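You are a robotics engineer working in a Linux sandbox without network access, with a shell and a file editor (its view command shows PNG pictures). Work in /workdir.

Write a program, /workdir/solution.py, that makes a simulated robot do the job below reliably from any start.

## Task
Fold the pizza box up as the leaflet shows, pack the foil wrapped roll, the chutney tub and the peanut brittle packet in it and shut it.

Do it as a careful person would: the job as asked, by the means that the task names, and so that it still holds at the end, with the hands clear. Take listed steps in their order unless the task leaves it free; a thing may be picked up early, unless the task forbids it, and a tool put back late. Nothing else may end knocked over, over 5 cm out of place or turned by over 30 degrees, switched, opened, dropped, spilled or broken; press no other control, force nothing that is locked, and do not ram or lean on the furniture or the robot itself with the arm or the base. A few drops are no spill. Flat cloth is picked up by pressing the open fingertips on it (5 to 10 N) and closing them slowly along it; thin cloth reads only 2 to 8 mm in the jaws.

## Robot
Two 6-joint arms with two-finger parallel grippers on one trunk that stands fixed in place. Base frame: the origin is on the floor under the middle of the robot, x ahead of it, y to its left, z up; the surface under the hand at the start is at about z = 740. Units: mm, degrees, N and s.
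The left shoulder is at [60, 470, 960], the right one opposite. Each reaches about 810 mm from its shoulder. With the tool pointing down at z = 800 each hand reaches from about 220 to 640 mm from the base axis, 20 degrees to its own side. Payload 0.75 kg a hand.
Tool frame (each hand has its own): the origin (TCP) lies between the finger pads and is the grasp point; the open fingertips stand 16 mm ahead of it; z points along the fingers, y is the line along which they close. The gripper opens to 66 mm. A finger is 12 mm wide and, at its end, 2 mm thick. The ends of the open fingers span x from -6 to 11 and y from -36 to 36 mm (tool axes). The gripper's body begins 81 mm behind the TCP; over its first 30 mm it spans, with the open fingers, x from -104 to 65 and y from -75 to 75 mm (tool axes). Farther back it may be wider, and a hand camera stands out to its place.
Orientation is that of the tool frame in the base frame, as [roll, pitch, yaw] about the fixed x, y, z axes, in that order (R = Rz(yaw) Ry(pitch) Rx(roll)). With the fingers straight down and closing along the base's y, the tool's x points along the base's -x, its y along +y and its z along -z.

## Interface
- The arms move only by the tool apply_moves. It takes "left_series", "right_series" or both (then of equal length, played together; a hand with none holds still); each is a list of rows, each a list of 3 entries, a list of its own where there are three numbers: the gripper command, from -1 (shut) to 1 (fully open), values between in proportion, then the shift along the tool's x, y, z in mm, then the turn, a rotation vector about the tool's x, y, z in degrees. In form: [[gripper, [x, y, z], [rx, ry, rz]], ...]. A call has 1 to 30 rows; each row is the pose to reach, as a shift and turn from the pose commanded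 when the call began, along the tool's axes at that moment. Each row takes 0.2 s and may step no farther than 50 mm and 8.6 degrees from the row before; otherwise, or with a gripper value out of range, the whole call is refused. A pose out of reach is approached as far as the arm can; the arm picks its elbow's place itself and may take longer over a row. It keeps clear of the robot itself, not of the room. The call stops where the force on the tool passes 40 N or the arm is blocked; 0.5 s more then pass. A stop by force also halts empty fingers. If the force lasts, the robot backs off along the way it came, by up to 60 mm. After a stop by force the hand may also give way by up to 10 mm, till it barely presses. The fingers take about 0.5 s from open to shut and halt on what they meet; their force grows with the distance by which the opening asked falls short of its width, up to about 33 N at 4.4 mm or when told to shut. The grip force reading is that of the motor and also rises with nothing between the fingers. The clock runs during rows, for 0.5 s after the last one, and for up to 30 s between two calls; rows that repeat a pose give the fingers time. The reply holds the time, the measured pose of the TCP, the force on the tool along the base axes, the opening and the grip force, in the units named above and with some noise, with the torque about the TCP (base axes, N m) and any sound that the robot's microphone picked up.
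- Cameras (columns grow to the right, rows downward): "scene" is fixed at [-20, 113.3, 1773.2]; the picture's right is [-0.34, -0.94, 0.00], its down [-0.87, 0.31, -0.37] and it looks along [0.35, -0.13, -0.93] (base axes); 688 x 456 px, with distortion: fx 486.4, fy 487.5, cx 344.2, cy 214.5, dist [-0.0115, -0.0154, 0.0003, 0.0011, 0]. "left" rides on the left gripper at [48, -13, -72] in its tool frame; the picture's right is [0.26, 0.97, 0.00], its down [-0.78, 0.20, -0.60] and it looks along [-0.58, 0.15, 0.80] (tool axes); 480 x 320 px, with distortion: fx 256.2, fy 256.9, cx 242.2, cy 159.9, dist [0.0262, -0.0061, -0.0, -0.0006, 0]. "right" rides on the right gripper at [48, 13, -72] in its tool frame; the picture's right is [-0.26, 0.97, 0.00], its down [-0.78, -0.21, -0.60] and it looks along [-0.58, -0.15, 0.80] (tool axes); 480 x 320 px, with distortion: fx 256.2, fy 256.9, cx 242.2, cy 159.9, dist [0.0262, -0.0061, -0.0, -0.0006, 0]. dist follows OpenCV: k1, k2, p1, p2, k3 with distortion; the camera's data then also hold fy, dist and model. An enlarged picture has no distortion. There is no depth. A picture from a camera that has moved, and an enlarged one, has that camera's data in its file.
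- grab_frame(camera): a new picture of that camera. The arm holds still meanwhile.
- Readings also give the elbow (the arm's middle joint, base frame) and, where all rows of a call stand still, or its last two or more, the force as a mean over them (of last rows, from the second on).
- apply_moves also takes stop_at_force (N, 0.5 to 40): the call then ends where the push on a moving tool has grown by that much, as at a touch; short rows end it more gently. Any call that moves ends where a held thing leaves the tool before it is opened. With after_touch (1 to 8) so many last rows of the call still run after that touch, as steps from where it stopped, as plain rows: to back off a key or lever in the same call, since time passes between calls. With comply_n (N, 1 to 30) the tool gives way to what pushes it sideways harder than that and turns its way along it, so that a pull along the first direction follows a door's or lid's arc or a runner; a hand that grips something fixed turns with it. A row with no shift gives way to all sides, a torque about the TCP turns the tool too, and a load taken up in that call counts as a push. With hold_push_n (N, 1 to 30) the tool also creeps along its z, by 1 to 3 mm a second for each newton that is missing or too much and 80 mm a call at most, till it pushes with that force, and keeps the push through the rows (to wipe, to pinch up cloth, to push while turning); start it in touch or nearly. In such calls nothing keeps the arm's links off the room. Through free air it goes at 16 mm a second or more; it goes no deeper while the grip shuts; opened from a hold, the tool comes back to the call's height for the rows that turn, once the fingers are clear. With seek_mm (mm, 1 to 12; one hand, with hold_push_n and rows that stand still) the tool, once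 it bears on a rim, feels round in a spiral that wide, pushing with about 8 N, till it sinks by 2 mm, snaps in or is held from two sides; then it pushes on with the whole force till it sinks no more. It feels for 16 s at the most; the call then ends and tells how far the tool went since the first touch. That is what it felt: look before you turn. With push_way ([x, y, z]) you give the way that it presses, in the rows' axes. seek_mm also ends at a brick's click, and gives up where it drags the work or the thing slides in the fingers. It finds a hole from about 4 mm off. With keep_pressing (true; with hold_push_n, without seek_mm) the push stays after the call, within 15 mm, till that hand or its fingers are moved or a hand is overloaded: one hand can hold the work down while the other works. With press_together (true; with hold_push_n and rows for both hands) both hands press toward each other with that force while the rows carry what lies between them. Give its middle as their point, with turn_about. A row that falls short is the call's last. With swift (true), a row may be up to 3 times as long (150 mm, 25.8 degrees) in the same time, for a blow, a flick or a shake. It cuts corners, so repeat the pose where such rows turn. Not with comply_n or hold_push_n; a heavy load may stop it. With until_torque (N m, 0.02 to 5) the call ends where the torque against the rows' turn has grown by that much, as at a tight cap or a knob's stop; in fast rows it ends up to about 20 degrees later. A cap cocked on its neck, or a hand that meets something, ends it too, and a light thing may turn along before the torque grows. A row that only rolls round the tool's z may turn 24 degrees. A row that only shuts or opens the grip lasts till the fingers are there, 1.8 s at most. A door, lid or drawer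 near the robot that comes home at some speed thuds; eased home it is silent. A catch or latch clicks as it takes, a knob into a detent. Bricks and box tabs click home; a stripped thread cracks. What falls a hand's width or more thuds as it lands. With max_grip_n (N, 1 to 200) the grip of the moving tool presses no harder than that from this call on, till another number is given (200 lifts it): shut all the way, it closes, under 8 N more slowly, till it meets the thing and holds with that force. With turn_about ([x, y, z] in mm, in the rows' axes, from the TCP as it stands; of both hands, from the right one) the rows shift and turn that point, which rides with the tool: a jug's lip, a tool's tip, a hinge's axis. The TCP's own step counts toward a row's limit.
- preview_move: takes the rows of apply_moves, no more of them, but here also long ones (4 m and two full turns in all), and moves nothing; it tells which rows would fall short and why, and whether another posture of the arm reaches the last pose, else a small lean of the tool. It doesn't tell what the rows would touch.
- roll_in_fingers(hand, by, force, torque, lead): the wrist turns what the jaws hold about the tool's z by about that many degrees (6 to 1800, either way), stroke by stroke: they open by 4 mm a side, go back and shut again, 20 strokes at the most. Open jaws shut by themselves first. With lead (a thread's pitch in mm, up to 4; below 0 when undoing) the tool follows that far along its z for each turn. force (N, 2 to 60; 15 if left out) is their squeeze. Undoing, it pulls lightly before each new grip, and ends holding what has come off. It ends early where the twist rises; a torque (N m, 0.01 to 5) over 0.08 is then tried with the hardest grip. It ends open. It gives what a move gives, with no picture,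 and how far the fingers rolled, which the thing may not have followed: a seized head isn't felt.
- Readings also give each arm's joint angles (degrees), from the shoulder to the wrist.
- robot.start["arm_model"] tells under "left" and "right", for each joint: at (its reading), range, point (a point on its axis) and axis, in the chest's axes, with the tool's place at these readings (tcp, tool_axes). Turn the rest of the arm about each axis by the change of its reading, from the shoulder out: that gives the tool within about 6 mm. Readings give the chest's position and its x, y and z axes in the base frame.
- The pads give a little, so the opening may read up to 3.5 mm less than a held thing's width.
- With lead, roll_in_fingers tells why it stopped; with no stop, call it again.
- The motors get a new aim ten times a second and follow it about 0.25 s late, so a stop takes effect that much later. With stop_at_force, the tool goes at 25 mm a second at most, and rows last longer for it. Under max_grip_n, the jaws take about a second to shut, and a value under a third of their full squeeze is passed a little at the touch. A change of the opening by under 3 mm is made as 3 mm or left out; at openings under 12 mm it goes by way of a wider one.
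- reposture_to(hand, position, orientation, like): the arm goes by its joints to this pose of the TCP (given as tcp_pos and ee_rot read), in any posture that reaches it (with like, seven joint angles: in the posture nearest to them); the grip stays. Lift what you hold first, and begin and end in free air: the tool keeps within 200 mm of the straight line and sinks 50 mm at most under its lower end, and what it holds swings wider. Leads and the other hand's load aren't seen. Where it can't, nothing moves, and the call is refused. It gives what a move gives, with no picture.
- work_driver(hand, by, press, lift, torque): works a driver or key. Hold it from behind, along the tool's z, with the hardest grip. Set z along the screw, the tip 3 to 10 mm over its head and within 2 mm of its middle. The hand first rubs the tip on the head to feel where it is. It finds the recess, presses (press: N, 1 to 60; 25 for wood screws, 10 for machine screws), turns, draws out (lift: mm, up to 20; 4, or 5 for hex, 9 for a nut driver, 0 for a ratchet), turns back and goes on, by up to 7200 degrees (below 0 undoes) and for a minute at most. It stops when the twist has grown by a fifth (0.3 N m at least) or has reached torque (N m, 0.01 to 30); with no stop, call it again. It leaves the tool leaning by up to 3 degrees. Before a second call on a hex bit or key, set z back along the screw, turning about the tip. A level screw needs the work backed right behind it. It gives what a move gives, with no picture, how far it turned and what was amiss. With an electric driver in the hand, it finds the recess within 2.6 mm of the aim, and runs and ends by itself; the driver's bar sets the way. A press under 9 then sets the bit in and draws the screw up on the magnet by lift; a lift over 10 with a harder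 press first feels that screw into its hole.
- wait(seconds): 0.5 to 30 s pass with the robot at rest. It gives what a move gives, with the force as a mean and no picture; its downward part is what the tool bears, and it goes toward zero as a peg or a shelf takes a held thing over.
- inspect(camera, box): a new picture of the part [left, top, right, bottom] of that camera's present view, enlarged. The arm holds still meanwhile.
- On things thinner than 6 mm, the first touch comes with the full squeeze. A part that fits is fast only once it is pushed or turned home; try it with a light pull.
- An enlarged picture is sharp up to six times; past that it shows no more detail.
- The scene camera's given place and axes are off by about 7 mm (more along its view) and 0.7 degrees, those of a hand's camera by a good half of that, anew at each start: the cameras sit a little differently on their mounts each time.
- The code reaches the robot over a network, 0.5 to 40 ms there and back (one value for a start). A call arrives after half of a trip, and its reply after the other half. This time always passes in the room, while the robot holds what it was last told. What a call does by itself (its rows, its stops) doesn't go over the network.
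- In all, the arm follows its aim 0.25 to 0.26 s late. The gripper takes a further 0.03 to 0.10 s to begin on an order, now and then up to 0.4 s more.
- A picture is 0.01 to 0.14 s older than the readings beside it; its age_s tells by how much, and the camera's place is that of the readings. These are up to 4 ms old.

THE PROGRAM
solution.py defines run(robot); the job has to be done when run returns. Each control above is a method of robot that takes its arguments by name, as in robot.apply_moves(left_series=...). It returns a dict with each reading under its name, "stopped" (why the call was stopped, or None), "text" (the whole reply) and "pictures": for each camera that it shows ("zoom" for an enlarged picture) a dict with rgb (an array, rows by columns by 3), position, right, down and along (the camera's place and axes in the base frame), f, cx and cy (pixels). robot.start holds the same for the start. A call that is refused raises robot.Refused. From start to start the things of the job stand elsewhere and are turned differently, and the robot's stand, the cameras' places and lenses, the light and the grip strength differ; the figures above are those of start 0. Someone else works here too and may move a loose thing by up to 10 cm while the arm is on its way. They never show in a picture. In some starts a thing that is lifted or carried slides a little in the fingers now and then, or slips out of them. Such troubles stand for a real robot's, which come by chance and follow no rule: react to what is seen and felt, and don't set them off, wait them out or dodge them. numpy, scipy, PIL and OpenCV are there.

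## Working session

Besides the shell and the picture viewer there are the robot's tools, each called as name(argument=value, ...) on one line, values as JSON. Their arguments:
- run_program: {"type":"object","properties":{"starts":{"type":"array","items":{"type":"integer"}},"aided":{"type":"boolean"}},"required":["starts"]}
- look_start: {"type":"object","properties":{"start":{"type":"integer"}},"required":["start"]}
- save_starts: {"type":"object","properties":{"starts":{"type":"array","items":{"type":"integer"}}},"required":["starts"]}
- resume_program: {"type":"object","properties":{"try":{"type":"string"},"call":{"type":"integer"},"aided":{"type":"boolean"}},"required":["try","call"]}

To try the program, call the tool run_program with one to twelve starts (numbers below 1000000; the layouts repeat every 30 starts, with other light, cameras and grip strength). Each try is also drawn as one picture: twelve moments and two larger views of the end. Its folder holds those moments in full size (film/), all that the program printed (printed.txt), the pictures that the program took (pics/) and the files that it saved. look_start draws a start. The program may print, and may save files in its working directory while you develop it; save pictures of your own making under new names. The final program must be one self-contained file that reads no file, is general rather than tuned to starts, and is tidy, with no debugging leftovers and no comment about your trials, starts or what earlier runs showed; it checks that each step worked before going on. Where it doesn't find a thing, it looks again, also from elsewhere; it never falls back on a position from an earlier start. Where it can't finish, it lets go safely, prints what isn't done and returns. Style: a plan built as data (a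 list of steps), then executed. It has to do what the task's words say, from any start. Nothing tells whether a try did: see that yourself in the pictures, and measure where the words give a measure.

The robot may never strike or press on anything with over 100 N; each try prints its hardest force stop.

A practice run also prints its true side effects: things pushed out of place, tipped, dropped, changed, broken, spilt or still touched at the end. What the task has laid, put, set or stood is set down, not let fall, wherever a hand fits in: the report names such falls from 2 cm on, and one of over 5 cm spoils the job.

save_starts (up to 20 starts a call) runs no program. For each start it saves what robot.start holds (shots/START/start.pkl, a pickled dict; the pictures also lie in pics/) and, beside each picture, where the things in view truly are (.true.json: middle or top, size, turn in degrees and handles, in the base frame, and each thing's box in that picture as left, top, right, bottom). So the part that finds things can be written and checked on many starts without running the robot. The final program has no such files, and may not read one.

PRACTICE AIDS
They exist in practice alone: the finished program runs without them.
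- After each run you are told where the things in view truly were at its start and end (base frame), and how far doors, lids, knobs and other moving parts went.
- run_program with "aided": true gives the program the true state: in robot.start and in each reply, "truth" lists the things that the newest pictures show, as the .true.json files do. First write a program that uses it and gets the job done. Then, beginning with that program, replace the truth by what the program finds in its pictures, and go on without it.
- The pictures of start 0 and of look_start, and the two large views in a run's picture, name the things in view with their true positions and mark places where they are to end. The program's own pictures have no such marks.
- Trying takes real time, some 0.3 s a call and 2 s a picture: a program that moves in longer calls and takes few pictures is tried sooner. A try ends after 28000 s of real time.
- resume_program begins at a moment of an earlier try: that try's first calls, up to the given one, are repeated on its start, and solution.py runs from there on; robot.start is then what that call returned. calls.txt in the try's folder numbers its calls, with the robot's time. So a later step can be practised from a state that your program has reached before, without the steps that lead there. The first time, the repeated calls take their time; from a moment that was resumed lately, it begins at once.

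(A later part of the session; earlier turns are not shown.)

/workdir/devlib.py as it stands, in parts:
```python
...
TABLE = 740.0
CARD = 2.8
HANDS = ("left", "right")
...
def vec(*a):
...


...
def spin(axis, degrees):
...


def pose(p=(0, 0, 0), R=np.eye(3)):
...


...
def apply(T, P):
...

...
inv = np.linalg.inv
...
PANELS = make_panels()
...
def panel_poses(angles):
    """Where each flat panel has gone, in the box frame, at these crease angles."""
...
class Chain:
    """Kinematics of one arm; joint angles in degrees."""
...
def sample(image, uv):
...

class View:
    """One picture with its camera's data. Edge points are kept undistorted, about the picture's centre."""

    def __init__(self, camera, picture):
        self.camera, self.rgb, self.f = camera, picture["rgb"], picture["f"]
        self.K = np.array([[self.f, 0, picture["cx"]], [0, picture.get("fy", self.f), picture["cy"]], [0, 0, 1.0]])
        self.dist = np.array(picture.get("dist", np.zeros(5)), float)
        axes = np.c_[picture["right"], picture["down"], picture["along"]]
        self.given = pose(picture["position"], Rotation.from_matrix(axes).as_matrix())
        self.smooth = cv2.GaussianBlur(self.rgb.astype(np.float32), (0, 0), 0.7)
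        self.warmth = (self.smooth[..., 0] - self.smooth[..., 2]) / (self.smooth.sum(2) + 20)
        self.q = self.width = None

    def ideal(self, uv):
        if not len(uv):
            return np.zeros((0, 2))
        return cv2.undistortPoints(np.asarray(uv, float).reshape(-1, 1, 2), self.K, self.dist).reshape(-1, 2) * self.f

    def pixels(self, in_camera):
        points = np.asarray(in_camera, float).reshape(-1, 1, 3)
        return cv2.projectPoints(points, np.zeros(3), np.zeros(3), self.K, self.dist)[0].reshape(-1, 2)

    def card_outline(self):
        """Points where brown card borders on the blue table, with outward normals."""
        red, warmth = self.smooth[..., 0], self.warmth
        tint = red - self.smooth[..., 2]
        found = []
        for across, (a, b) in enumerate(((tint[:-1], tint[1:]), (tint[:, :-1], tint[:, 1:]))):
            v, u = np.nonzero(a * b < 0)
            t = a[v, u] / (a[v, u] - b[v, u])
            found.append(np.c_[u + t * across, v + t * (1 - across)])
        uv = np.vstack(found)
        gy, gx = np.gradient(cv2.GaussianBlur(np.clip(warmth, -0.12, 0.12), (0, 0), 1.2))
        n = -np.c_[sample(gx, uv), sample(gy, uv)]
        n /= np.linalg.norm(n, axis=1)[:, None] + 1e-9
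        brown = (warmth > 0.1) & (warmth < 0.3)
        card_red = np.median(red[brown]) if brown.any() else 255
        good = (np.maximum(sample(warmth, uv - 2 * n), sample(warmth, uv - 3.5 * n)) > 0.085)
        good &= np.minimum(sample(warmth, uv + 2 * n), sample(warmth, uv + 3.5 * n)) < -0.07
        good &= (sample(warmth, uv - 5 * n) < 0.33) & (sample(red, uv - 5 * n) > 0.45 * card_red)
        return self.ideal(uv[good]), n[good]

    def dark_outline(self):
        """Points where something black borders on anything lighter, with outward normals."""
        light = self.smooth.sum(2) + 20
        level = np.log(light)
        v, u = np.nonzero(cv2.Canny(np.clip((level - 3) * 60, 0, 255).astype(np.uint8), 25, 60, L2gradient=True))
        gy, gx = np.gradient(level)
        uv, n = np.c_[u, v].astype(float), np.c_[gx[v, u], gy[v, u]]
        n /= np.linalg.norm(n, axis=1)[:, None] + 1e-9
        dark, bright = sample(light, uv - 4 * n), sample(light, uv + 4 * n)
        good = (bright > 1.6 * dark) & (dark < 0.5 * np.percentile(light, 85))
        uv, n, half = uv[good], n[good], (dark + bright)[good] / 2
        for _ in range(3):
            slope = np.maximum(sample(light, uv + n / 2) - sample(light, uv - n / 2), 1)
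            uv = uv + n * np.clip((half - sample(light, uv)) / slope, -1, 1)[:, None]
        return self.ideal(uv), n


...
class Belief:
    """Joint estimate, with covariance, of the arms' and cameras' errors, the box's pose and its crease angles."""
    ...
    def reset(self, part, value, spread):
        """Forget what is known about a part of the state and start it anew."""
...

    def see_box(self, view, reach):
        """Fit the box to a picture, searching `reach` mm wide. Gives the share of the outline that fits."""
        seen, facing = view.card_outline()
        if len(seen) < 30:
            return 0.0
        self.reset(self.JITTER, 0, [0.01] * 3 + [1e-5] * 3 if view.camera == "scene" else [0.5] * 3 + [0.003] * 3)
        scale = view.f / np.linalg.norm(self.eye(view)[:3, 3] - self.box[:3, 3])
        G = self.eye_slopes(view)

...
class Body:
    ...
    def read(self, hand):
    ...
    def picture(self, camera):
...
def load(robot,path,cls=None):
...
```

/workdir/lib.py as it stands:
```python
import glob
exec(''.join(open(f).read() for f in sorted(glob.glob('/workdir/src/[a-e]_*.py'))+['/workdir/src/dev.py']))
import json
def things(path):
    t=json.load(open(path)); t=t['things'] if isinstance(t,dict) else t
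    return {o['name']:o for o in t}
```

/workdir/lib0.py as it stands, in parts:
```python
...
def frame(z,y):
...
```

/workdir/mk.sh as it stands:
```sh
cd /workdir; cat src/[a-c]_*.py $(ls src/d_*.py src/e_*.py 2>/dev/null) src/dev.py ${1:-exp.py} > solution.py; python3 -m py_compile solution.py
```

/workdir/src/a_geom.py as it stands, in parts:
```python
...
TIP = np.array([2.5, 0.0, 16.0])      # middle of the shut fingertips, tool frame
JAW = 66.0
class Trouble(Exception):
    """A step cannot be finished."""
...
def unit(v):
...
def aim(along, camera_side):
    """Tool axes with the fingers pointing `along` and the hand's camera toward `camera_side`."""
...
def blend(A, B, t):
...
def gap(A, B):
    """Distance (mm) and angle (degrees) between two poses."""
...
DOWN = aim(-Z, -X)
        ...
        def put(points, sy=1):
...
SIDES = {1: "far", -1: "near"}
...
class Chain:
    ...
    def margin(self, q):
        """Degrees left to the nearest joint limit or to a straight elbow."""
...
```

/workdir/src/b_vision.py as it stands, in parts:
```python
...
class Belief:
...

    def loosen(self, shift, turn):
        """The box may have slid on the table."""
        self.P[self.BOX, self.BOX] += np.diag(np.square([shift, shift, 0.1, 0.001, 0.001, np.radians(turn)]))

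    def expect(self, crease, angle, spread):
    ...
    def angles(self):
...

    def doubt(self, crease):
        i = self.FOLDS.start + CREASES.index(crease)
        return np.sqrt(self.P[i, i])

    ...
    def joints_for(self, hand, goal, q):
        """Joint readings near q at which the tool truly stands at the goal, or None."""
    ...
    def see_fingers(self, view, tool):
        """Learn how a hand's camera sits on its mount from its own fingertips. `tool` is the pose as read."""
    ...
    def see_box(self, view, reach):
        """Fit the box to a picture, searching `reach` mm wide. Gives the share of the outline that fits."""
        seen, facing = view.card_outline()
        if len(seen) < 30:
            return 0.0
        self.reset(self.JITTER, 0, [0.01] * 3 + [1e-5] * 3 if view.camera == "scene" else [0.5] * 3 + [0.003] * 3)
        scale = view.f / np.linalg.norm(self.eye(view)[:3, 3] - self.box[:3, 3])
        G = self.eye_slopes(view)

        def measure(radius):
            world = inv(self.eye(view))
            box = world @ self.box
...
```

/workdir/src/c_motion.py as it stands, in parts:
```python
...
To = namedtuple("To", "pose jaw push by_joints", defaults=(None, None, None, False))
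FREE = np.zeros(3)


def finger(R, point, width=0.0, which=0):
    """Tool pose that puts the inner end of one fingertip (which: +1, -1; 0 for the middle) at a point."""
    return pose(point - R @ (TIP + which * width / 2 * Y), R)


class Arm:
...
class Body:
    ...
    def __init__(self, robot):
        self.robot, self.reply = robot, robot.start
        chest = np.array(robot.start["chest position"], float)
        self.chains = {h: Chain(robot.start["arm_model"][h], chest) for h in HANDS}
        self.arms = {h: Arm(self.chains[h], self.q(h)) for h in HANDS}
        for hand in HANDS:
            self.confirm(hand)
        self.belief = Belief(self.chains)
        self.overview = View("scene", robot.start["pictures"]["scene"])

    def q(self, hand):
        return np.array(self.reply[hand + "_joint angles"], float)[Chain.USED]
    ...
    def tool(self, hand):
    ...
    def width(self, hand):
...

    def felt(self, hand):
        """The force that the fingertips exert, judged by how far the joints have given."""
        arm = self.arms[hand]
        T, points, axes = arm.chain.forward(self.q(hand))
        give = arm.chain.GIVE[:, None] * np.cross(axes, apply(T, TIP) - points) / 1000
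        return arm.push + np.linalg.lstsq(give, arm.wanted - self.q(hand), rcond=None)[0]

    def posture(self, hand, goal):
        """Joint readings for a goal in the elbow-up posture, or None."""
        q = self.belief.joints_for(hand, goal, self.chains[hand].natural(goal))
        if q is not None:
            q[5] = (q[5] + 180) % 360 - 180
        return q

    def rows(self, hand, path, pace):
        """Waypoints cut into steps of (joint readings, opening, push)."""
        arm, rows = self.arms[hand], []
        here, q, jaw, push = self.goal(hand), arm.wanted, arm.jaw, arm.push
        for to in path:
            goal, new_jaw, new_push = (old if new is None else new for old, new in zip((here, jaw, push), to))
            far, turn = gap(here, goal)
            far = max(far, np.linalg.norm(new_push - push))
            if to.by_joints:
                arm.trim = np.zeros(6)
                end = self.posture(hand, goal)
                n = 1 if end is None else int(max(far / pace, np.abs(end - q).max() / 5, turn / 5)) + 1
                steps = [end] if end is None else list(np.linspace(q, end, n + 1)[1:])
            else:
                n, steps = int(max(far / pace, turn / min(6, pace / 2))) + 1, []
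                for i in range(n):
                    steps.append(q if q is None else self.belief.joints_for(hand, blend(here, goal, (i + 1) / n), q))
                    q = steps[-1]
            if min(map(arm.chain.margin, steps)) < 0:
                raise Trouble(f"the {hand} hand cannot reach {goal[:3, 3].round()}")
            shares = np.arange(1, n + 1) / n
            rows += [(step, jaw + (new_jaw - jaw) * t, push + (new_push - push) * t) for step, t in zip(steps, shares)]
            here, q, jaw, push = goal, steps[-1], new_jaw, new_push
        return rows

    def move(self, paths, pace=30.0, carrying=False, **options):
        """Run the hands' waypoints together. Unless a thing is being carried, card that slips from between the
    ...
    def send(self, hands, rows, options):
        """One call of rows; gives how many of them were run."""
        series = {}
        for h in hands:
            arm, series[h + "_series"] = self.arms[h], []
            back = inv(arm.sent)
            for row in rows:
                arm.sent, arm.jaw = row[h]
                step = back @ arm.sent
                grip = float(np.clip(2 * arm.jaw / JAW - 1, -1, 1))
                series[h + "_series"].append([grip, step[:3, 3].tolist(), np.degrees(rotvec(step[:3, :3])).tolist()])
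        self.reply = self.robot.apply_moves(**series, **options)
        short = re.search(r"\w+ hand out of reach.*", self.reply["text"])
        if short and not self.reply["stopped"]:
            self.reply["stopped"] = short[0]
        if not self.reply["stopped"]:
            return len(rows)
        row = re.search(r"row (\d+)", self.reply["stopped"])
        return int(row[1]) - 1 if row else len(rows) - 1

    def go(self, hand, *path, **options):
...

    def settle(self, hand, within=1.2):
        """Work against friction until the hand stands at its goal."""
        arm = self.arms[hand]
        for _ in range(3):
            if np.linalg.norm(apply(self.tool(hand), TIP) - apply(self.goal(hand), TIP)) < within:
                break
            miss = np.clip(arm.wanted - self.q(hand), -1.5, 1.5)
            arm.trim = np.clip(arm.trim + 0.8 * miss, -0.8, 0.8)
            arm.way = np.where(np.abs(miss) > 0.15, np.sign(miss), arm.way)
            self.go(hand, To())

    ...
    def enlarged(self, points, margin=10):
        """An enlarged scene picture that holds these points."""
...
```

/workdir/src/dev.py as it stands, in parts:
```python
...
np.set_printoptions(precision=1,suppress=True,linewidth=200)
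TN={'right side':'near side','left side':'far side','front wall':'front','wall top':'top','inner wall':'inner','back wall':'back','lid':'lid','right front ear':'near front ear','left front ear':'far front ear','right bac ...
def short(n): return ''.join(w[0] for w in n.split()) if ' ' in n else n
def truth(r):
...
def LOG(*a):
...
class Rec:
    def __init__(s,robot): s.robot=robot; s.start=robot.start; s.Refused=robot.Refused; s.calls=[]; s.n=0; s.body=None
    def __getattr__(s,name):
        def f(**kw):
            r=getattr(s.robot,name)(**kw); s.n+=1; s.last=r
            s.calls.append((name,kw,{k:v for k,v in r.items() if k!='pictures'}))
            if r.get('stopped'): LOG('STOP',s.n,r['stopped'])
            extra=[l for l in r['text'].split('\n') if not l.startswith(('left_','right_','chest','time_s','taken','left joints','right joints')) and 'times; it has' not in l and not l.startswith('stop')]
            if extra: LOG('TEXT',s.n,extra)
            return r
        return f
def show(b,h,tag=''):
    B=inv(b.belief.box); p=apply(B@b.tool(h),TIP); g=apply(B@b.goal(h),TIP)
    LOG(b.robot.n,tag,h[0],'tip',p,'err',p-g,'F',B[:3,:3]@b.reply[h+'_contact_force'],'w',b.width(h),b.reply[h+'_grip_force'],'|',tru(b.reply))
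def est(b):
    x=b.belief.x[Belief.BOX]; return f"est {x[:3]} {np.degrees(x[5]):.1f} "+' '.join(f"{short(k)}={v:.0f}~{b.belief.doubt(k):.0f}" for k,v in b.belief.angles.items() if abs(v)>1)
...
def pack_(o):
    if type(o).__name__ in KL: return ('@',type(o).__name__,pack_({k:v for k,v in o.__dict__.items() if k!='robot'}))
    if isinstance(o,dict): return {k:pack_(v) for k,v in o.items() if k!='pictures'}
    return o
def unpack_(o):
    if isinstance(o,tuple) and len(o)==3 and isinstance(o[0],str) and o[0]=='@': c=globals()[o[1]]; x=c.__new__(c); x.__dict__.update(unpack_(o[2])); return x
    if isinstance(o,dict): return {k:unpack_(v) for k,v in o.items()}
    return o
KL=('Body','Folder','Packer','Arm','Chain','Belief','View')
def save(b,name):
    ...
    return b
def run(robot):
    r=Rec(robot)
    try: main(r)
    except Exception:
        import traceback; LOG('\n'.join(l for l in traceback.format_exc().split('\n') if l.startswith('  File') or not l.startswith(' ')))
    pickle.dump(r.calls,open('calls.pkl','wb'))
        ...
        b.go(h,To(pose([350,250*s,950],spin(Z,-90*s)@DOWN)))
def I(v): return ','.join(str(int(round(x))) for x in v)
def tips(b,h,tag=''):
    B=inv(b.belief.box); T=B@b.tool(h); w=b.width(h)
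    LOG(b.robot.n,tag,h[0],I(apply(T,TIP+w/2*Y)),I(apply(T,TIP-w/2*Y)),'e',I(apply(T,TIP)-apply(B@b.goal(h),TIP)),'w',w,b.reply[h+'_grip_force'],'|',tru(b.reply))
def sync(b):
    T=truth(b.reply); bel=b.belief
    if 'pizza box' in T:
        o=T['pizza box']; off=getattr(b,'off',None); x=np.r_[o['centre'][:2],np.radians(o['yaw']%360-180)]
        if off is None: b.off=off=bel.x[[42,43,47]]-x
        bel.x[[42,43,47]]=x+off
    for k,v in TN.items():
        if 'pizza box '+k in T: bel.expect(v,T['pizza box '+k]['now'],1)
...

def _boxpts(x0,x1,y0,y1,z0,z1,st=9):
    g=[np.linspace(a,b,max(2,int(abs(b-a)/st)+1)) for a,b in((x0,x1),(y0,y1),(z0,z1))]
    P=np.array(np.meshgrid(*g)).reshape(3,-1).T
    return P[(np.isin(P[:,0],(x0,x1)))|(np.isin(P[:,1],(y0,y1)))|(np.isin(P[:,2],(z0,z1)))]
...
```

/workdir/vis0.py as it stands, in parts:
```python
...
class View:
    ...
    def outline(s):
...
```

```bash
cd /workdir; rm devlib.py lib0.py vis0.py; python3 - <<'E'
p='/workdir/src/b_vision.py'; s=open(p).read()
old=s[s.index("class View:"):s.index("    def ideal(self, uv):")]
new='''class View:
    """One picture with its camera's data. Colours are taken as log ratios to the table's blue, which is free of the
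    camera's cast; edge points are kept undistorted, about the picture's centre."""

    def __init__(self, camera, picture):
        self.camera, self.rgb, self.f = camera, picture["rgb"], picture["f"]
        self.K = np.array([[self.f, 0, picture["cx"]], [0, picture.get("fy", self.f), picture["cy"]], [0, 0, 1.0]])
        self.dist = np.array(picture.get("dist", np.zeros(5)), float)
        axes = np.c_[picture["right"], picture["down"], picture["along"]]
        self.given = pose(picture["position"], Rotation.from_matrix(axes).as_matrix())
        self.smooth = cv2.GaussianBlur(self.rgb.astype(np.float32), (0, 0), 0.7) + 8
        red, green, blue = np.log(self.smooth).transpose(2, 0, 1)
        tones = np.dstack([red - blue, green - (red + blue) / 2, green])
        table = np.median(tones[red - blue < np.percentile(red - blue, 8) + 0.12], axis=0)
        self.tones = tones - table
        self.tint = self.smooth[..., 0] - self.smooth[..., 2] * np.exp(table[0] + 0.4)
        self.q = self.width = None

'''
s=s.replace(old,new)
old=s[s.index("    def card_outline(self):"):s.index("    def dark_outline(self):")]
new='''    def card_outline(self):
        """Points where brown card borders on the blue table, with outward normals."""
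        tint, found = self.tint, []
        for across, (a, b) in enumerate(((tint[:-1], tint[1:]), (tint[:, :-1], tint[:, 1:]))):
            v, u = np.nonzero(a * b < 0)
            t = a[v, u] / (a[v, u] - b[v, u])
            found.append(np.c_[u + t * across, v + t * (1 - across)])
        uv = np.vstack(found)
        gy, gx = np.gradient(cv2.GaussianBlur(np.clip(self.tones[..., 0], 0, 0.8), (0, 0), 1.2))
        n = -np.c_[sample(gx, uv), sample(gy, uv)]
        n /= np.linalg.norm(n, axis=1)[:, None] + 1e-9

        def tones(depth):
            return [sample(tone, uv - depth * n) for tone in self.tones.transpose(2, 0, 1)]

        good = (is_card(*tones(2)) | is_card(*tones(3.5))) & (is_table(*tones(-2)) | is_table(*tones(-3.5)))
        good &= ~is_yellow(*tones(5))
        return self.ideal(uv[good]), n[good]

    def from_above(self, eye, height, step):
        """The tones on a level plane, as maps over x and y; not-a-number where the picture doesn't reach."""
        x, y = np.meshgrid(*(np.arange(low, high, step) for low, high in ROOM), indexing="ij")
        P = apply(inv(eye), np.dstack([x, y, np.full(x.shape, height)]))
        xy = P[..., :2] / np.maximum(P[..., 2:], 1)
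        r2 = np.square(xy).sum(2, keepdims=True)
        uv = xy * (1 + self.dist[0] * r2 + self.dist[1] * r2 ** 2) * np.diag(self.K)[:2] + self.K[:2, 2]
        uv = np.where(r2 < 2, uv, -9).astype(np.float32)
        maps = cv2.remap(self.tones, uv, None, cv2.INTER_LINEAR, borderValue=(np.nan,) * 3)
        return maps.transpose(2, 0, 1)

'''
s=s.replace(old,new)
s=s.replace('''class View:''','''def is_table(warmth, green, light):
    return (warmth < 0.2) & (light > -0.8)


def is_card(warmth, green, light):
    return (warmth > 0.6) & (warmth < 1.4) & (green < 0.17) & (light > -1.1)


def is_yellow(warmth, green, light):
    return (warmth > 1.0) & (green > 0.17)


def is_green(warmth, green, light):
    return (warmth < 1.0) & (green > 0.27) & (light > -0.45)


def is_pale(warmth, green, light):
    return (warmth > 0.24) & (warmth < 0.62) & (np.abs(green) < 0.15) & (light > -0.35)


ROOM = np.array([[140.0, 780.0], [-800.0, 600.0]])      # x and y range of the maps


def cells(points, step):
    """Column and row of points in a map."""
    return ((np.asarray(points)[..., :2] - ROOM[:, 0]) / step)[..., ::-1]


def places(mask, step):
    return np.argwhere(mask) * step + ROOM[:, 0]


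def disc(radius):
    return cv2.getStructuringElement(cv2.MORPH_ELLIPSE, (2 * int(radius) + 1,) * 2)


def blobs(mask, opening, closing):
    """The filled patches of a mask, as contours."""
    mask = cv2.morphologyEx(mask.astype(np.uint8), cv2.MORPH_CLOSE, disc(closing))
    mask = cv2.morphologyEx(mask, cv2.MORPH_OPEN, disc(opening))
    return cv2.findContours(mask, cv2.RETR_EXTERNAL, cv2.CHAIN_APPROX_NONE)[0]


class View:''',1)
s=s.replace("light = self.smooth.sum(2) + 20","light = self.smooth.sum(2)")
s=s.replace('''    def see_box(self, view, reach):''','''    def find_box(self, view, turns):
        """Look for the box all over the table, turned by any of these angles; start anew there if it has moved."""
        step, size, eye = 4.0, 110, self.eye(view)
        tones = view.from_above(eye, TABLE, step)
        evidence = is_card(*tones).astype(np.float32) - is_table(*tones)
        poses, found = panel_poses(self.angles), []
        for turn in turns:
            box, stencil = self.box @ pose(R=spin(Z, turn)), np.zeros((2 * size + 1,) * 2, np.uint8)
            for name, panel in PANELS.items():
                P = apply(box @ poses[name], [(x, y, CARD) for x, y in panel[3]]) - eye[:3, 3]
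                P = P * (TABLE - eye[2, 3]) / P[:, 2:] + eye[:3, 3] - box[:3, 3]
                cv2.fillPoly(stencil, [np.round(16 * (P[:, 1::-1] / step + size)).astype(np.int32)], 1, shift=4)
            weights = 2.0 * stencil - cv2.dilate(stencil, disc(5))
            score = cv2.filter2D(evidence, -1, weights, borderType=cv2.BORDER_CONSTANT) / np.abs(weights).sum()
            found.append((score.max(), *places(score == score.max(), step)[0], turn))
            if turn == 0:
                here = sample(cv2.dilate(score, disc(2)), cells([box[:3, 3]], step))[0]
        best, x, y, turn = max(found)
        if best > here + 0.02:
            self.reset(self.BOX, [x, y, TABLE, 0, 0, self.x[self.BOX][5] + np.radians(turn)], [10, 10, 0.2, 1e-3, 1e-3, 0.05])
        return best

    def see_box(self, view, reach):''')
s+='''

# An item: its size, and the colour, height, length and breadth of the patch by which it is known.
Item = namedtuple("Item", "name size colour level patch")
ROLL = Item("foil wrapped roll", (115, 36, 24), is_pale, 22, (112, 32))
TUB = Item("chutney tub", (50, 50, 24), is_green, 24, (34, 34))
PACKET = Item("peanut brittle packet", (75, 40, 18), is_yellow, 9, (75, 40))
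ITEMS = ROLL, TUB, PACKET


def spot(item, view, eye, floor=TABLE):
    """Pose of an item's foot, its length along x, or None if it is not wholly in the picture."""
    step, found = 1.5, []
    tones = view.from_above(eye, floor + item.level, step)
    mask = item.colour(*tones)
    if item is ROLL:
        mask &= cv2.dilate(cv2.erode(is_green(*tones).astype(np.uint8), disc(2)), disc(11)) == 0
    for contour in blobs(mask, 3 if item is ROLL else 1, 3 if item is TUB else 1):
        m = cv2.moments(cv2.convexHull(contour) if item is TUB else contour)
        if m["m00"] < 50:
            continue
        middle = vec(m["m01"], m["m10"]) / m["m00"] * step + ROOM[:, 0]
        spread = np.array([[m["mu02"], m["mu11"]], [m["mu11"], m["mu20"]]]) / m["m00"] * step ** 2
        if item is PACKET:
            smear = item.size[2] * (middle - eye[:2, 3]) / (eye[2, 3] - floor)
            spread -= np.outer(smear, smear) / 8
        sizes, axes = np.linalg.eigh(spread)
        sizes = np.sqrt(np.abs(sizes[::-1]) * (16 if item is TUB else 12)) + step
        misfit = np.max(np.abs(sizes - item.patch) / (6 + 0.08 * np.array(item.patch)))
        found.append((misfit, *middle, np.degrees(np.arctan2(axes[1, 1], axes[0, 1])), *sizes))
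    if not found or min(found)[0] > 1:
        return None
    _, x, y, turn, *DEV['sizes'] = min(found)
    return pose((x, y, floor), spin(Z, turn))


def leaflet_points(view, eye):
    """Where the leaflet hides the table."""
    step = 4.0
    tones = view.from_above(eye, TABLE, step)
    mask = np.zeros(tones[0].shape, np.uint8)
    for contour in blobs(is_pale(*tones) & (tones[2] > 0.2), 2, 1):
        if cv2.contourArea(contour) * step ** 2 > 8000:
            cv2.drawContours(mask, [contour], 0, 1)
    points = places(mask, step)
    return points[points[:, 0] > 400]
'''
open(p,'w').write(s)
E
python3 - <<'E'
from lib import *
import time
for i in range(30):
    st=pickle.load(open(f'shots/{i}/start.pkl','rb')); v=View('scene',st['pictures']['scene']); T=things(f'shots/{i}/pics/000_scene.true.json')
    ch={h:Chain(st['arm_model'][h],np.array(st['chest position'])) for h in HANDS}; bel=Belief(ch)
    bel.reset(bel.BOX,[365,-100,TABLE,0,0,0],[10,10,.2,.001,.001,.05]); t=time.time()
    sc=bel.find_box(v,range(-180,180,3)); t=time.time()-t; sh=bel.see_box(v,15); x=bel.x[bel.BOX]; s=f'{i} {sc:.2f} {sh:.2f} '
    if 'pizza box' in T: o=T['pizza box']; s+=f"{I(x[:2]-o['centre'][:2])} {np.degrees(x[5])-(o['yaw']%360-180):.0f} "
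    for it in ITEMS:
        P=spot(it,v,v.given)
        if P is not None:
            o=T.get(it.name); s+=f"|{it.name[0]} {I(DEV['sizes'])} "+(f"e{I(P[:2,3]-o['centre'][:2])}"+(f" {(np.degrees(np.arctan2(P[1,0],P[0,0]))-o['yaw']+90)%180-90:.0f}" if it is not TUB else '') if o else 'FALSE')
        elif it.name in T: s+=f'|{it.name[0]} -'
    L=leaflet_points(v,v.given); s+=' L '+' '.join(f"{L[(abs(L[:,1]-y)<50),0].min():.0f}" if (abs(L[:,1]-y)<50).any() else '-' for y in (100,0,-100,-200,-300,-400))
    print(s)
print(t)
E
```

```text
0 0.90 0.81 -1,-6 0 |f 108,35 e-4,-8 0|c 33,33 e-1,-7|p 74,39 e-1,-8 1 L - - 576 576 732 664
1 0.65 0.67 27,9 -0 |f -|c -|p 72,41 e37,10 -1 L - - 608 568 572 576
2 0.68 0.91 -7,-5 0 |f 102,38 e-192,344 -64|c 35,35 e-8,-4|p 76,40 e-7,-2 0 L - - 620 604 596 580
3 0.67 0.80 -7,18 0 |f -|c 35,35 e-10,17|p 73,42 e-8,19 1 L - - 692 556 564 576
4 0.75 0.79 -2,5 -1 |f 106,35 e-3,2 -0|c 33,33 e-2,1|p 73,39 e0,1 0 L 712 692 680 672 652 700
5 0.74 0.71 -1,13 0 |f 107,32 e4,15 -0|c 35,35 e8,16|p - L - 740 652 656 656 664
6 0.60 0.92 5,-6 0 |f 111,35 e10,-6 1|c 35,35 e10,-4|p 76,39 e4,2 -14 L - 632 640 652 660 676
7 0.55 0.86 -11,4 0 |f 98,39 e-262,-419 23|c 35,34 e-14,9|p 74,42 e-12,7 -0 L 660 576 564 548 540 532
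8 0.84 0.98 9,-3 0 |f 108,35 e11,-4 0|c -|p 74,40 e14,-3 0 L 664 652 636 628 648 652
9 0.78 0.76 -1,-1 -0 |f 109,34 e2,-3 -0|c 36,35 e3,-2|p 75,40 e4,-3 -1 L - 616 612 608 612 616
10 0.70 0.88 -15,0 -0 |f 107,33 e-13,-1 -0|c 34,33 e-13,3|p 71,40 e-10,7 -0 L - - 680 680 684 684
11 0.61 0.86 5,-2 -0 |f 104,35 e1,-12 0|c 34,34 e7,-8|p 75,40 e5,-7 -1 L - 624 620 636 592 604
12 0.65 0.71 2,7 -0 |f 108,36 e5,4 0|c 36,33 e5,7|p 65,38 e-1,9 -14 L - - 664 640 612 584
13 0.63 0.71 7,4 0 |f 107,34 e6,2 1|c 34,34 e7,4|p 75,40 e9,3 0 L - - 680 628 592 532
14 0.75 0.82 15,-8 -0 |f 106,35 e15,-12 1|c 35,34 e18,-10|p 67,42 e18,-14 4 L - 756 680 612 624 656
15 0.68 0.79 -6,-3 1 |f -|c 35,34 e-8,-5|p 75,41 e-8,-7 2 L - 612 548 552 552 500
16 0.55 0.76 -11,-1 -0 |f 106,35 e-16,-10 1|c 34,33 e-11,-8|p 74,40 e-14,-8 -0 L 648 644 604 548 548 548
17 0.81 0.68 11,7 1 |f 107,34 e4,5 1|c 35,34 e7,4|p 73,41 e9,4 1 L - 616 620 640 664 680
18 0.56 0.85 10,2 -0 |f 106,36 e8,-4 -0|c 33,32 e9,-1|p 75,39 e13,2 -0 L - 704 520 520 552 728
19 0.72 0.71 -6,8 -1 |f 112,35 e-153,362 32|c -|p 74,40 e1,10 -1 L - - 664 668 668 668
20 0.63 0.98 1,3 -0 |f 108,33 e3,2 0|c 34,34 e3,4|p 75,41 e4,4 0 L 664 636 648 660 668 680
21 0.64 0.70 19,0 -1 |f 106,35 e26,1 -0|c 35,35 e26,2|p 76,40 e25,3 0 L - - - - - -
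22 0.67 0.71 -10,-6 0 |f -|c 34,34 e-6,-5|p 73,41 e-6,-5 0 L - 556 564 552 548 584
23 0.66 0.76 -5,6 0 |f 107,35 e-7,2 0|c 34,34 e-4,5|p 74,41 e-3,6 -0 L - 668 668 596 584 568
24 0.61 1.00 8,3 0 |f 107,36 e2,2 1|c 35,35 e6,1|p 68,37 e10,-7 15 L 592 600 608 616 640 -
25 0.69 0.80 10,-2 1 |f -|c -|p 76,40 e7,-9 1 L - - 592 588 580 580
26 0.68 0.83 3,-4 0 |f -|c 36,28 e9,-4|p 76,40 e9,-1 0 L - 640 632 572 568 556
27 0.52 0.73 3,8 0 |f -|c 35,34 e6,9|p 73,43 e9,10 -1 L 656 600 588 572 560 556
28 0.68 0.68 -8,23 1 |f 107,34 e-10,22 1|c 36,35 e-9,22|p 76,40 e-9,24 1 L 660 656 652 648 644 -
29 0.69 0.80 -3,15 -1 |f -|p 74,42 e3,11 0 L - 572 552 540 564 664
0.4994981288909912
```

```bash
cd /workdir; python3 - <<'E'
from lib import *
for f in ['runs/063_start28/pics/433_scene']+[f'shots/{i}/pics/000_scene' for i in (4,5,9,10,12,19,20,21,22,25,26,27)]:
    j=json.load(open(f+'.json')); j['rgb']=cv2.imread(f+'.png')[...,::-1].copy(); v=View('scene',j)
    t=v.tones.transpose(2,0,1); c=max(blobs(is_pale(*t)&(t[2]>0.25),2,1),key=cv2.contourArea); q=cv2.approxPolyDP(cv2.convexHull(c),12,True)[:,0]
    if len(q)!=4 or q.min()<3: continue
    d=np.c_[v.ideal(q)/v.f,np.ones(4)]@v.given[:3,:3].T; e=v.given[:3,3]; P=e+d*((740-e[2])/d[:,2:]); o=np.argsort(P[:,0]); lo,hi=P[o[:2]],P[o[2:]]
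    k=np.linalg.norm(lo[0]-lo[1])/np.linalg.norm(hi[0]-hi[1]); top=e+(hi.mean(0)-e)*k; u=top-lo.mean(0)
    print(f[:12],np.linalg.norm(lo[0]-lo[1]).round(),u.round(),np.degrees(np.arctan2(np.hypot(*u[:2]),u[2])).round())
E
```

```text
shots/21/pic 422.0 [148. -14. 267.] 29.0
shots/22/pic 422.0 [136.  30. 266.] 28.0
shots/25/pic 413.0 [141.  -4. 262.] 28.0
shots/27/pic 415.0 [145. -17. 260.] 29.0
```

```bash
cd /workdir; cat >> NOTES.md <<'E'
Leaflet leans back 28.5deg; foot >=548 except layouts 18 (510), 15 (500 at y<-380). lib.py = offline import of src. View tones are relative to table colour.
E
python3 - <<'E'
p='/workdir/src/b_vision.py'; s=open(p).read()
old=s[s.index("        misfit = np.max(np.abs(sizes - item.patch)"):s.index("def leaflet_points")]
new='''        misfit = np.max(np.abs(sizes - item.patch) / (5 + 0.08 * np.array(item.patch)))
        if misfit < 1 and in_plain_view(contour, tones, 9 if item is TUB else 4):
            found.append((misfit, *middle, np.degrees(np.arctan2(axes[1, 1], axes[0, 1]))))
    if not found:
        return None
    _, x, y, turn = min(found)
    return pose((x, y, floor), spin(Z, turn))


def in_plain_view(contour, tones, distance):
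    """Whether a patch lies on table or card, with no arm or picture's edge across it."""
    patch = cv2.drawContours(np.zeros(tones[0].shape, np.uint8), [contour], 0, 1, -1)
    around = tones[:, cv2.dilate(patch, disc(distance + 2)) > cv2.dilate(patch, disc(distance))]
    return np.mean((around[0] < 0.22) | (around[0] > 0.58) | (around[1] > 0.15)) > 0.8


'''
s=s.replace(old,new)
s=s.replace("np.diag(np.square([shift, shift, 0.1, 0.001, 0.001, np.radians(turn)]))","np.diag(np.square([shift, shift, 0, 0, 0, np.radians(turn)]))")
s=s.replace('''        self.q = self.width = None
''','''        self.q = self.width = self.outline = None
''')
s=s.replace('''        seen, facing = view.card_outline()
        if len(seen) < 30:''','''        view.outline = view.outline or view.card_outline()
        seen, facing = view.outline
        if len(seen) < 30:''')
open(p,'w').write(s)

p='/workdir/src/c_motion.py'; s=open(p).read()
old=s[s.index("    def felt(self, hand):"):s.index("    def posture(self, hand, goal):")]
s=s.replace(old,'')
s=s.replace('''FREE = np.zeros(3)
''','''FREE = np.zeros(3)
REST = {"left": pose((270, 500, 1000), DOWN), "right": pose((270, -560, 1000), DOWN)}
SIDE = {"left": 1, "right": -1}
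OTHER = {"left": "right", "right": "left"}
HULL = np.array([(x, y, z) for xs, ys, zs in (((-20, 20), (-78, 78), (-72, -100)), ((58,), (-25, 25), (-68, -92)),
                                              ((-104,), (-22, 22), (-100, -150)))
                 for x in xs for y in ys for z in zs], float)      # corners of the gripper's body
''')
s=s.replace('''        self.overview = View("scene", robot.start["pictures"]["scene"])
''','''        self.overview = View("scene", robot.start["pictures"]["scene"])
        self.leaflet, self.heard = np.zeros((0, 2)), ""
''')
s=s.replace('''    def rows(self, hand, path, pace):''','''    def leaflet_foot(self, low, high):
        """The least x that the leaflet takes up between these y."""
        x, y = self.leaflet.T
        return x[(y > low) & (y < high)].min(initial=1000.0)

    def roomy(self, goal):
        """Whether the gripper's body is clear of the table, the robot's own plate and the leaning leaflet."""
        return all(z > TABLE + 28 and (x > 188 or z > 842) and x < self.leaflet_foot(y - 30, y + 30) + (z - TABLE) / 2 - 10
                   for x, y, z in apply(goal, HULL))

    def can(self, hand, *goals):
        """Whether the hand can go through these poses."""
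        if not all(map(self.roomy, goals)):
            return False
        q = self.posture(hand, goals[0])
        for goal in goals[1:]:
            if self.chains[hand].margin(q) > 4:
                q = self.belief.joints_for(hand, goal, q)
        return self.chains[hand].margin(q) > 4

    def rows(self, hand, path, pace):''')
s=s.replace('''        self.reply = self.robot.apply_moves(**series, **options)
''','''        self.reply = self.robot.apply_moves(**series, **options)
        self.listen()
''')
s=s.replace('''    def settle(self, hand, within=1.2):''','''    def listen(self):
        self.heard += " ".join(re.findall(r"heard:.*", self.reply["text"]))

    def dwell(self, seconds=6.0):
        self.reply = self.robot.wait(seconds=seconds)
        self.listen()

    def reach(self, hand, to, grip=10):
        """Come down to a waypoint from above, with the grip limited to so many N from now on."""
        high = pose(max(0, TABLE + 160 - to.pose[2, 3]) * Z) @ to.pose
        self.go(hand, To(high, to.jaw, FREE, True), pace=45, max_grip_n=grip)
        self.go(hand, to)

    def rest(self, *hands):
        """Take the hands up and out of the scene camera's view of the table."""
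        paths = {}
        for hand in hands:
            here = self.goal(hand)
            if gap(here, REST[hand])[0] > 30:
                up = pose(max(0, TABLE + 150 - here[2, 3]) * vec(0, 0.5 * SIDE[hand], 1)) @ here
                paths[hand] = To(up, None, FREE), To(REST[hand], JAW, FREE, True)
        if paths:
            self.move(paths, pace=45)

    def view_from(self, hand, target, R, nearest=200):
        """A picture of a point by a hand's camera, with these tool axes, from as near as the hand can get; or None."""
        for distance in range(nearest, 460, 30):
            goal = pose(target - R @ (vec(48, 0, -72) + distance * vec(-0.42, 0, 0.91)), R)
            if goal[2, 3] > TABLE + 95 and self.can(hand, goal):
                self.reach(hand, To(goal, JAW))
                return self.picture(hand)
        return None

    def settle(self, hand, within=1.2):''')
open(p,'w').write(s)
E
cat > src/d_fold.py <<'E'


# ---------------------------------------------------------------- folding

def polar(angle, radius=1.0):
    """Point on a panel folded by this angle, in its crease's frame."""
    return vec(0, radius * np.cos(np.radians(angle)), radius * np.sin(np.radians(angle)))


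def leaning(hand, lean, camera_out=True):
    """Tool axes in the box frame: jaws across the box, the hand leaning to its own side."""
    side = SIDE[hand] * Y
    return aim(-Z - side * np.tan(np.radians(lean)), side if camera_out else -side)


# Starting a flat panel: where along its crease, its depth, the side of the hand's camera, how far behind the crease
# the pinning fingertip stands, the hand's lean, its least tilt, and the angle at which a finger gets under the edge.
Edge = namedtuple("Edge", "hand station length camera stance lean tilt enough")
EDGES = {
    "near side": Edge("right", 0, 50.5, -Y, 9, 0, 18, 10),
    "far side": Edge("right", -40, 50.5, -Y, 9, 0, 18, 10),
    "inner": Edge("left", 0, 47.7, -X, 2, -25, 38, 14),
    "near wing": Edge("right", -240, 42.6, -Y, 9, 0, 18, 11),
    "far wing": Edge("right", -240, 42.6, -Y, 9, 0, 18, 11),
    "flap": Edge("right", 0, 43, -X, 9, 0, 18, 12),
}
# Folding it over: how the left hand pins the box (spot, lean, opening), where and with which tool axes the right one
# pushes, to what angle and how hard, and the angle to which the card then springs back.
Fold = namedtuple("Fold", "pin station axes end force rest")
FOLDS = {
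    "near side": Fold(((15, 45), 45, 60), -15, leaning("right", 35), 146, 16, 83),
    "far side": Fold(((-15, 45), 45, 60), -15, leaning("right", 35), 146, 16, 83),
    "near wing": Fold(((15, -190), 40, 44), -252, leaning("right", 35), 158, 8, 89),
    "far wing": Fold(((-15, -190), 40, 44), -252, leaning("right", 35), 158, 8, 89),
    "flap": Fold(((0, -185), 40, 44), 0, spin(X, 30) @ DOWN, 104, 4, 60),
}
LEVEL = -2.4      # tilt of the jaws at which the outer fingertip is just off the table


class Folder(Body):
    """Strokes of the fingers on the box, at the pose and the crease angles that it is believed to have."""

    def crease(self, name, station):
        """Frame at a point of a crease: x along it, y out to the unfolded panel's edge, z the way the panel rises."""
        parent, point, axis, _ = PANELS[name]
        local = pose(vec(*point, CARD / 2) + station * np.abs(axis), np.c_[axis, np.cross(Z, axis), Z])
        return self.belief.box @ panel_poses(self.belief.angles)[parent] @ local

    def raised(self, hand, *shift):
        return To(pose(self.belief.box[:3, :3] @ shift) @ self.goal(hand))

    def pin(self, hand, spot, lean, opening=60.0, force=24.0):
        """Press the box onto the table with both fingertips."""
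        R, B = leaning(hand, lean, lean > 42), self.belief.box
        self.reach(hand, To(B @ finger(R, vec(*spot, 14)), opening))
        self.go(hand, To(B @ finger(R, vec(*spot, 6))), To(push=-force * Z), pace=6)
        tips(self, hand, 'pin')

    def unpin(self, hand):
        self.go(hand, To(push=FREE), self.raised(hand, 0, 0, 10), pace=8)
        self.go(hand, self.raised(hand, 0, 0, 80))

    def drag(self, hand, target):
        """Slide the box over the table under the fingertips."""
        B = self.belief.box
        spot = np.clip(290 - B[0, 3], 0, 45), 0
        self.pin(hand, spot, 20, JAW, 12)
        held = inv(B) @ self.goal(hand)
        way = unit((target @ held - B @ held)[:3, 3])
        self.go(hand, To(push=4 * way - 12 * Z), To(target @ held), To(push=-12 * Z), pace=10)
        tips(self, hand, 'dragged')
        self.unpin(hand)
        self.belief.put(target)

    def slide_by_front(self, hand, target):
        """Take the box by its finished front wall and slide it to a pose."""
        B, grip = self.belief.box, finger(DOWN, vec(0, 83.2, 30))
        self.reach(hand, To(B @ grip, 34), 20)
        self.settle(hand)
        self.go(hand, To(jaw=0), To(), To())
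        self.go(hand, To(target @ grip), pace=12)
        self.settle(hand)
        self.go(hand, To(jaw=34), To(), To(target @ pose(60 * Z) @ grip))
        self.belief.put(target)

    def lift_edge(self, name):
        """Pin the card behind a crease with one fingertip, grip the flat panel's edge with the other and tilt the
        hand, so that the edge stays raised."""
        hand, station, length, camera, stance, lean, least, _ = EDGES[name]
        rest, F = max(0.0, self.belief.angles[name]), self.crease(name, station)
        side, outward = np.sign(F[:3, 0] @ camera), F[:3, 1]
        R = spin(Y, -side * lean) @ aim(-Z, side * X)

        def at(tilt, jaw, height=0.0):
            return F @ finger(spin(X, tilt) @ R, vec(0, -stance, height + CARD / 2), jaw, -np.sign(R[1, 1]))

        def span(tilt):
            rise = np.sin(np.radians(rest - LEVEL)) + stance / length * np.sin(np.radians(tilt - LEVEL))
            return length * np.sqrt(1 - rise ** 2) + stance * np.cos(np.radians(tilt))

        def slant():
            across = self.tool(hand)[:3, 1]
            return np.degrees(np.arcsin(across[2] * np.sign(across @ outward)))

        def stage(tilt, squeeze=7.0):
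            jaw = span(tilt) + slack
            return To(at(tilt, jaw), min(jaw - squeeze, JAW))

        level, slack, snug = LEVEL, 0.0, span(LEVEL)
        wide = min(JAW, snug + 7)
        self.reach(hand, To(at(level, wide, 8), wide))
        self.settle(hand)
        self.go(hand, To(at(level, wide)), To(push=-7 * Z), pace=6)
        self.go(hand, To(at(level, snug), snug), To(), To(push=-22 * Z - 3 * outward), pace=6)
        for _ in range(3):
            if abs(slant() - LEVEL) < 0.35:
                break
            level -= slant() - LEVEL
            self.go(hand, To(at(level, snug)))
        self.go(hand, stage(level, 10), To(), To())
        tips(self, hand, f'grip {snug:.1f}')
        slack = np.clip(self.width(hand) - snug, -5, 2)
        top = max(least, np.interp(rest, (0, 5, 12), (18, 27, 36)))
        self.go(hand, stage(top / 2), stage(top), *[To()] * 5, pace=8)
        tips(self, hand, f'{top:.0f} {span(top) + slack:.1f}')
        self.go(hand, stage(top / 2), stage(top / 2, -5), To(push=FREE), pace=10)
        self.go(hand, self.raised(hand, 0, 0, 10), self.raised(hand, 0, 0, 75))

    def press_over(self, hand, name):
        """Fold a raised panel past upright with one finger and let the crease set."""
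        (_, station, R, end, force, _), length = FOLDS[name], EDGES[name].length
        F = self.crease(name, station)
        R = spin(X, -4) @ F[:3, :3].T @ self.belief.box[:3, :3] @ R
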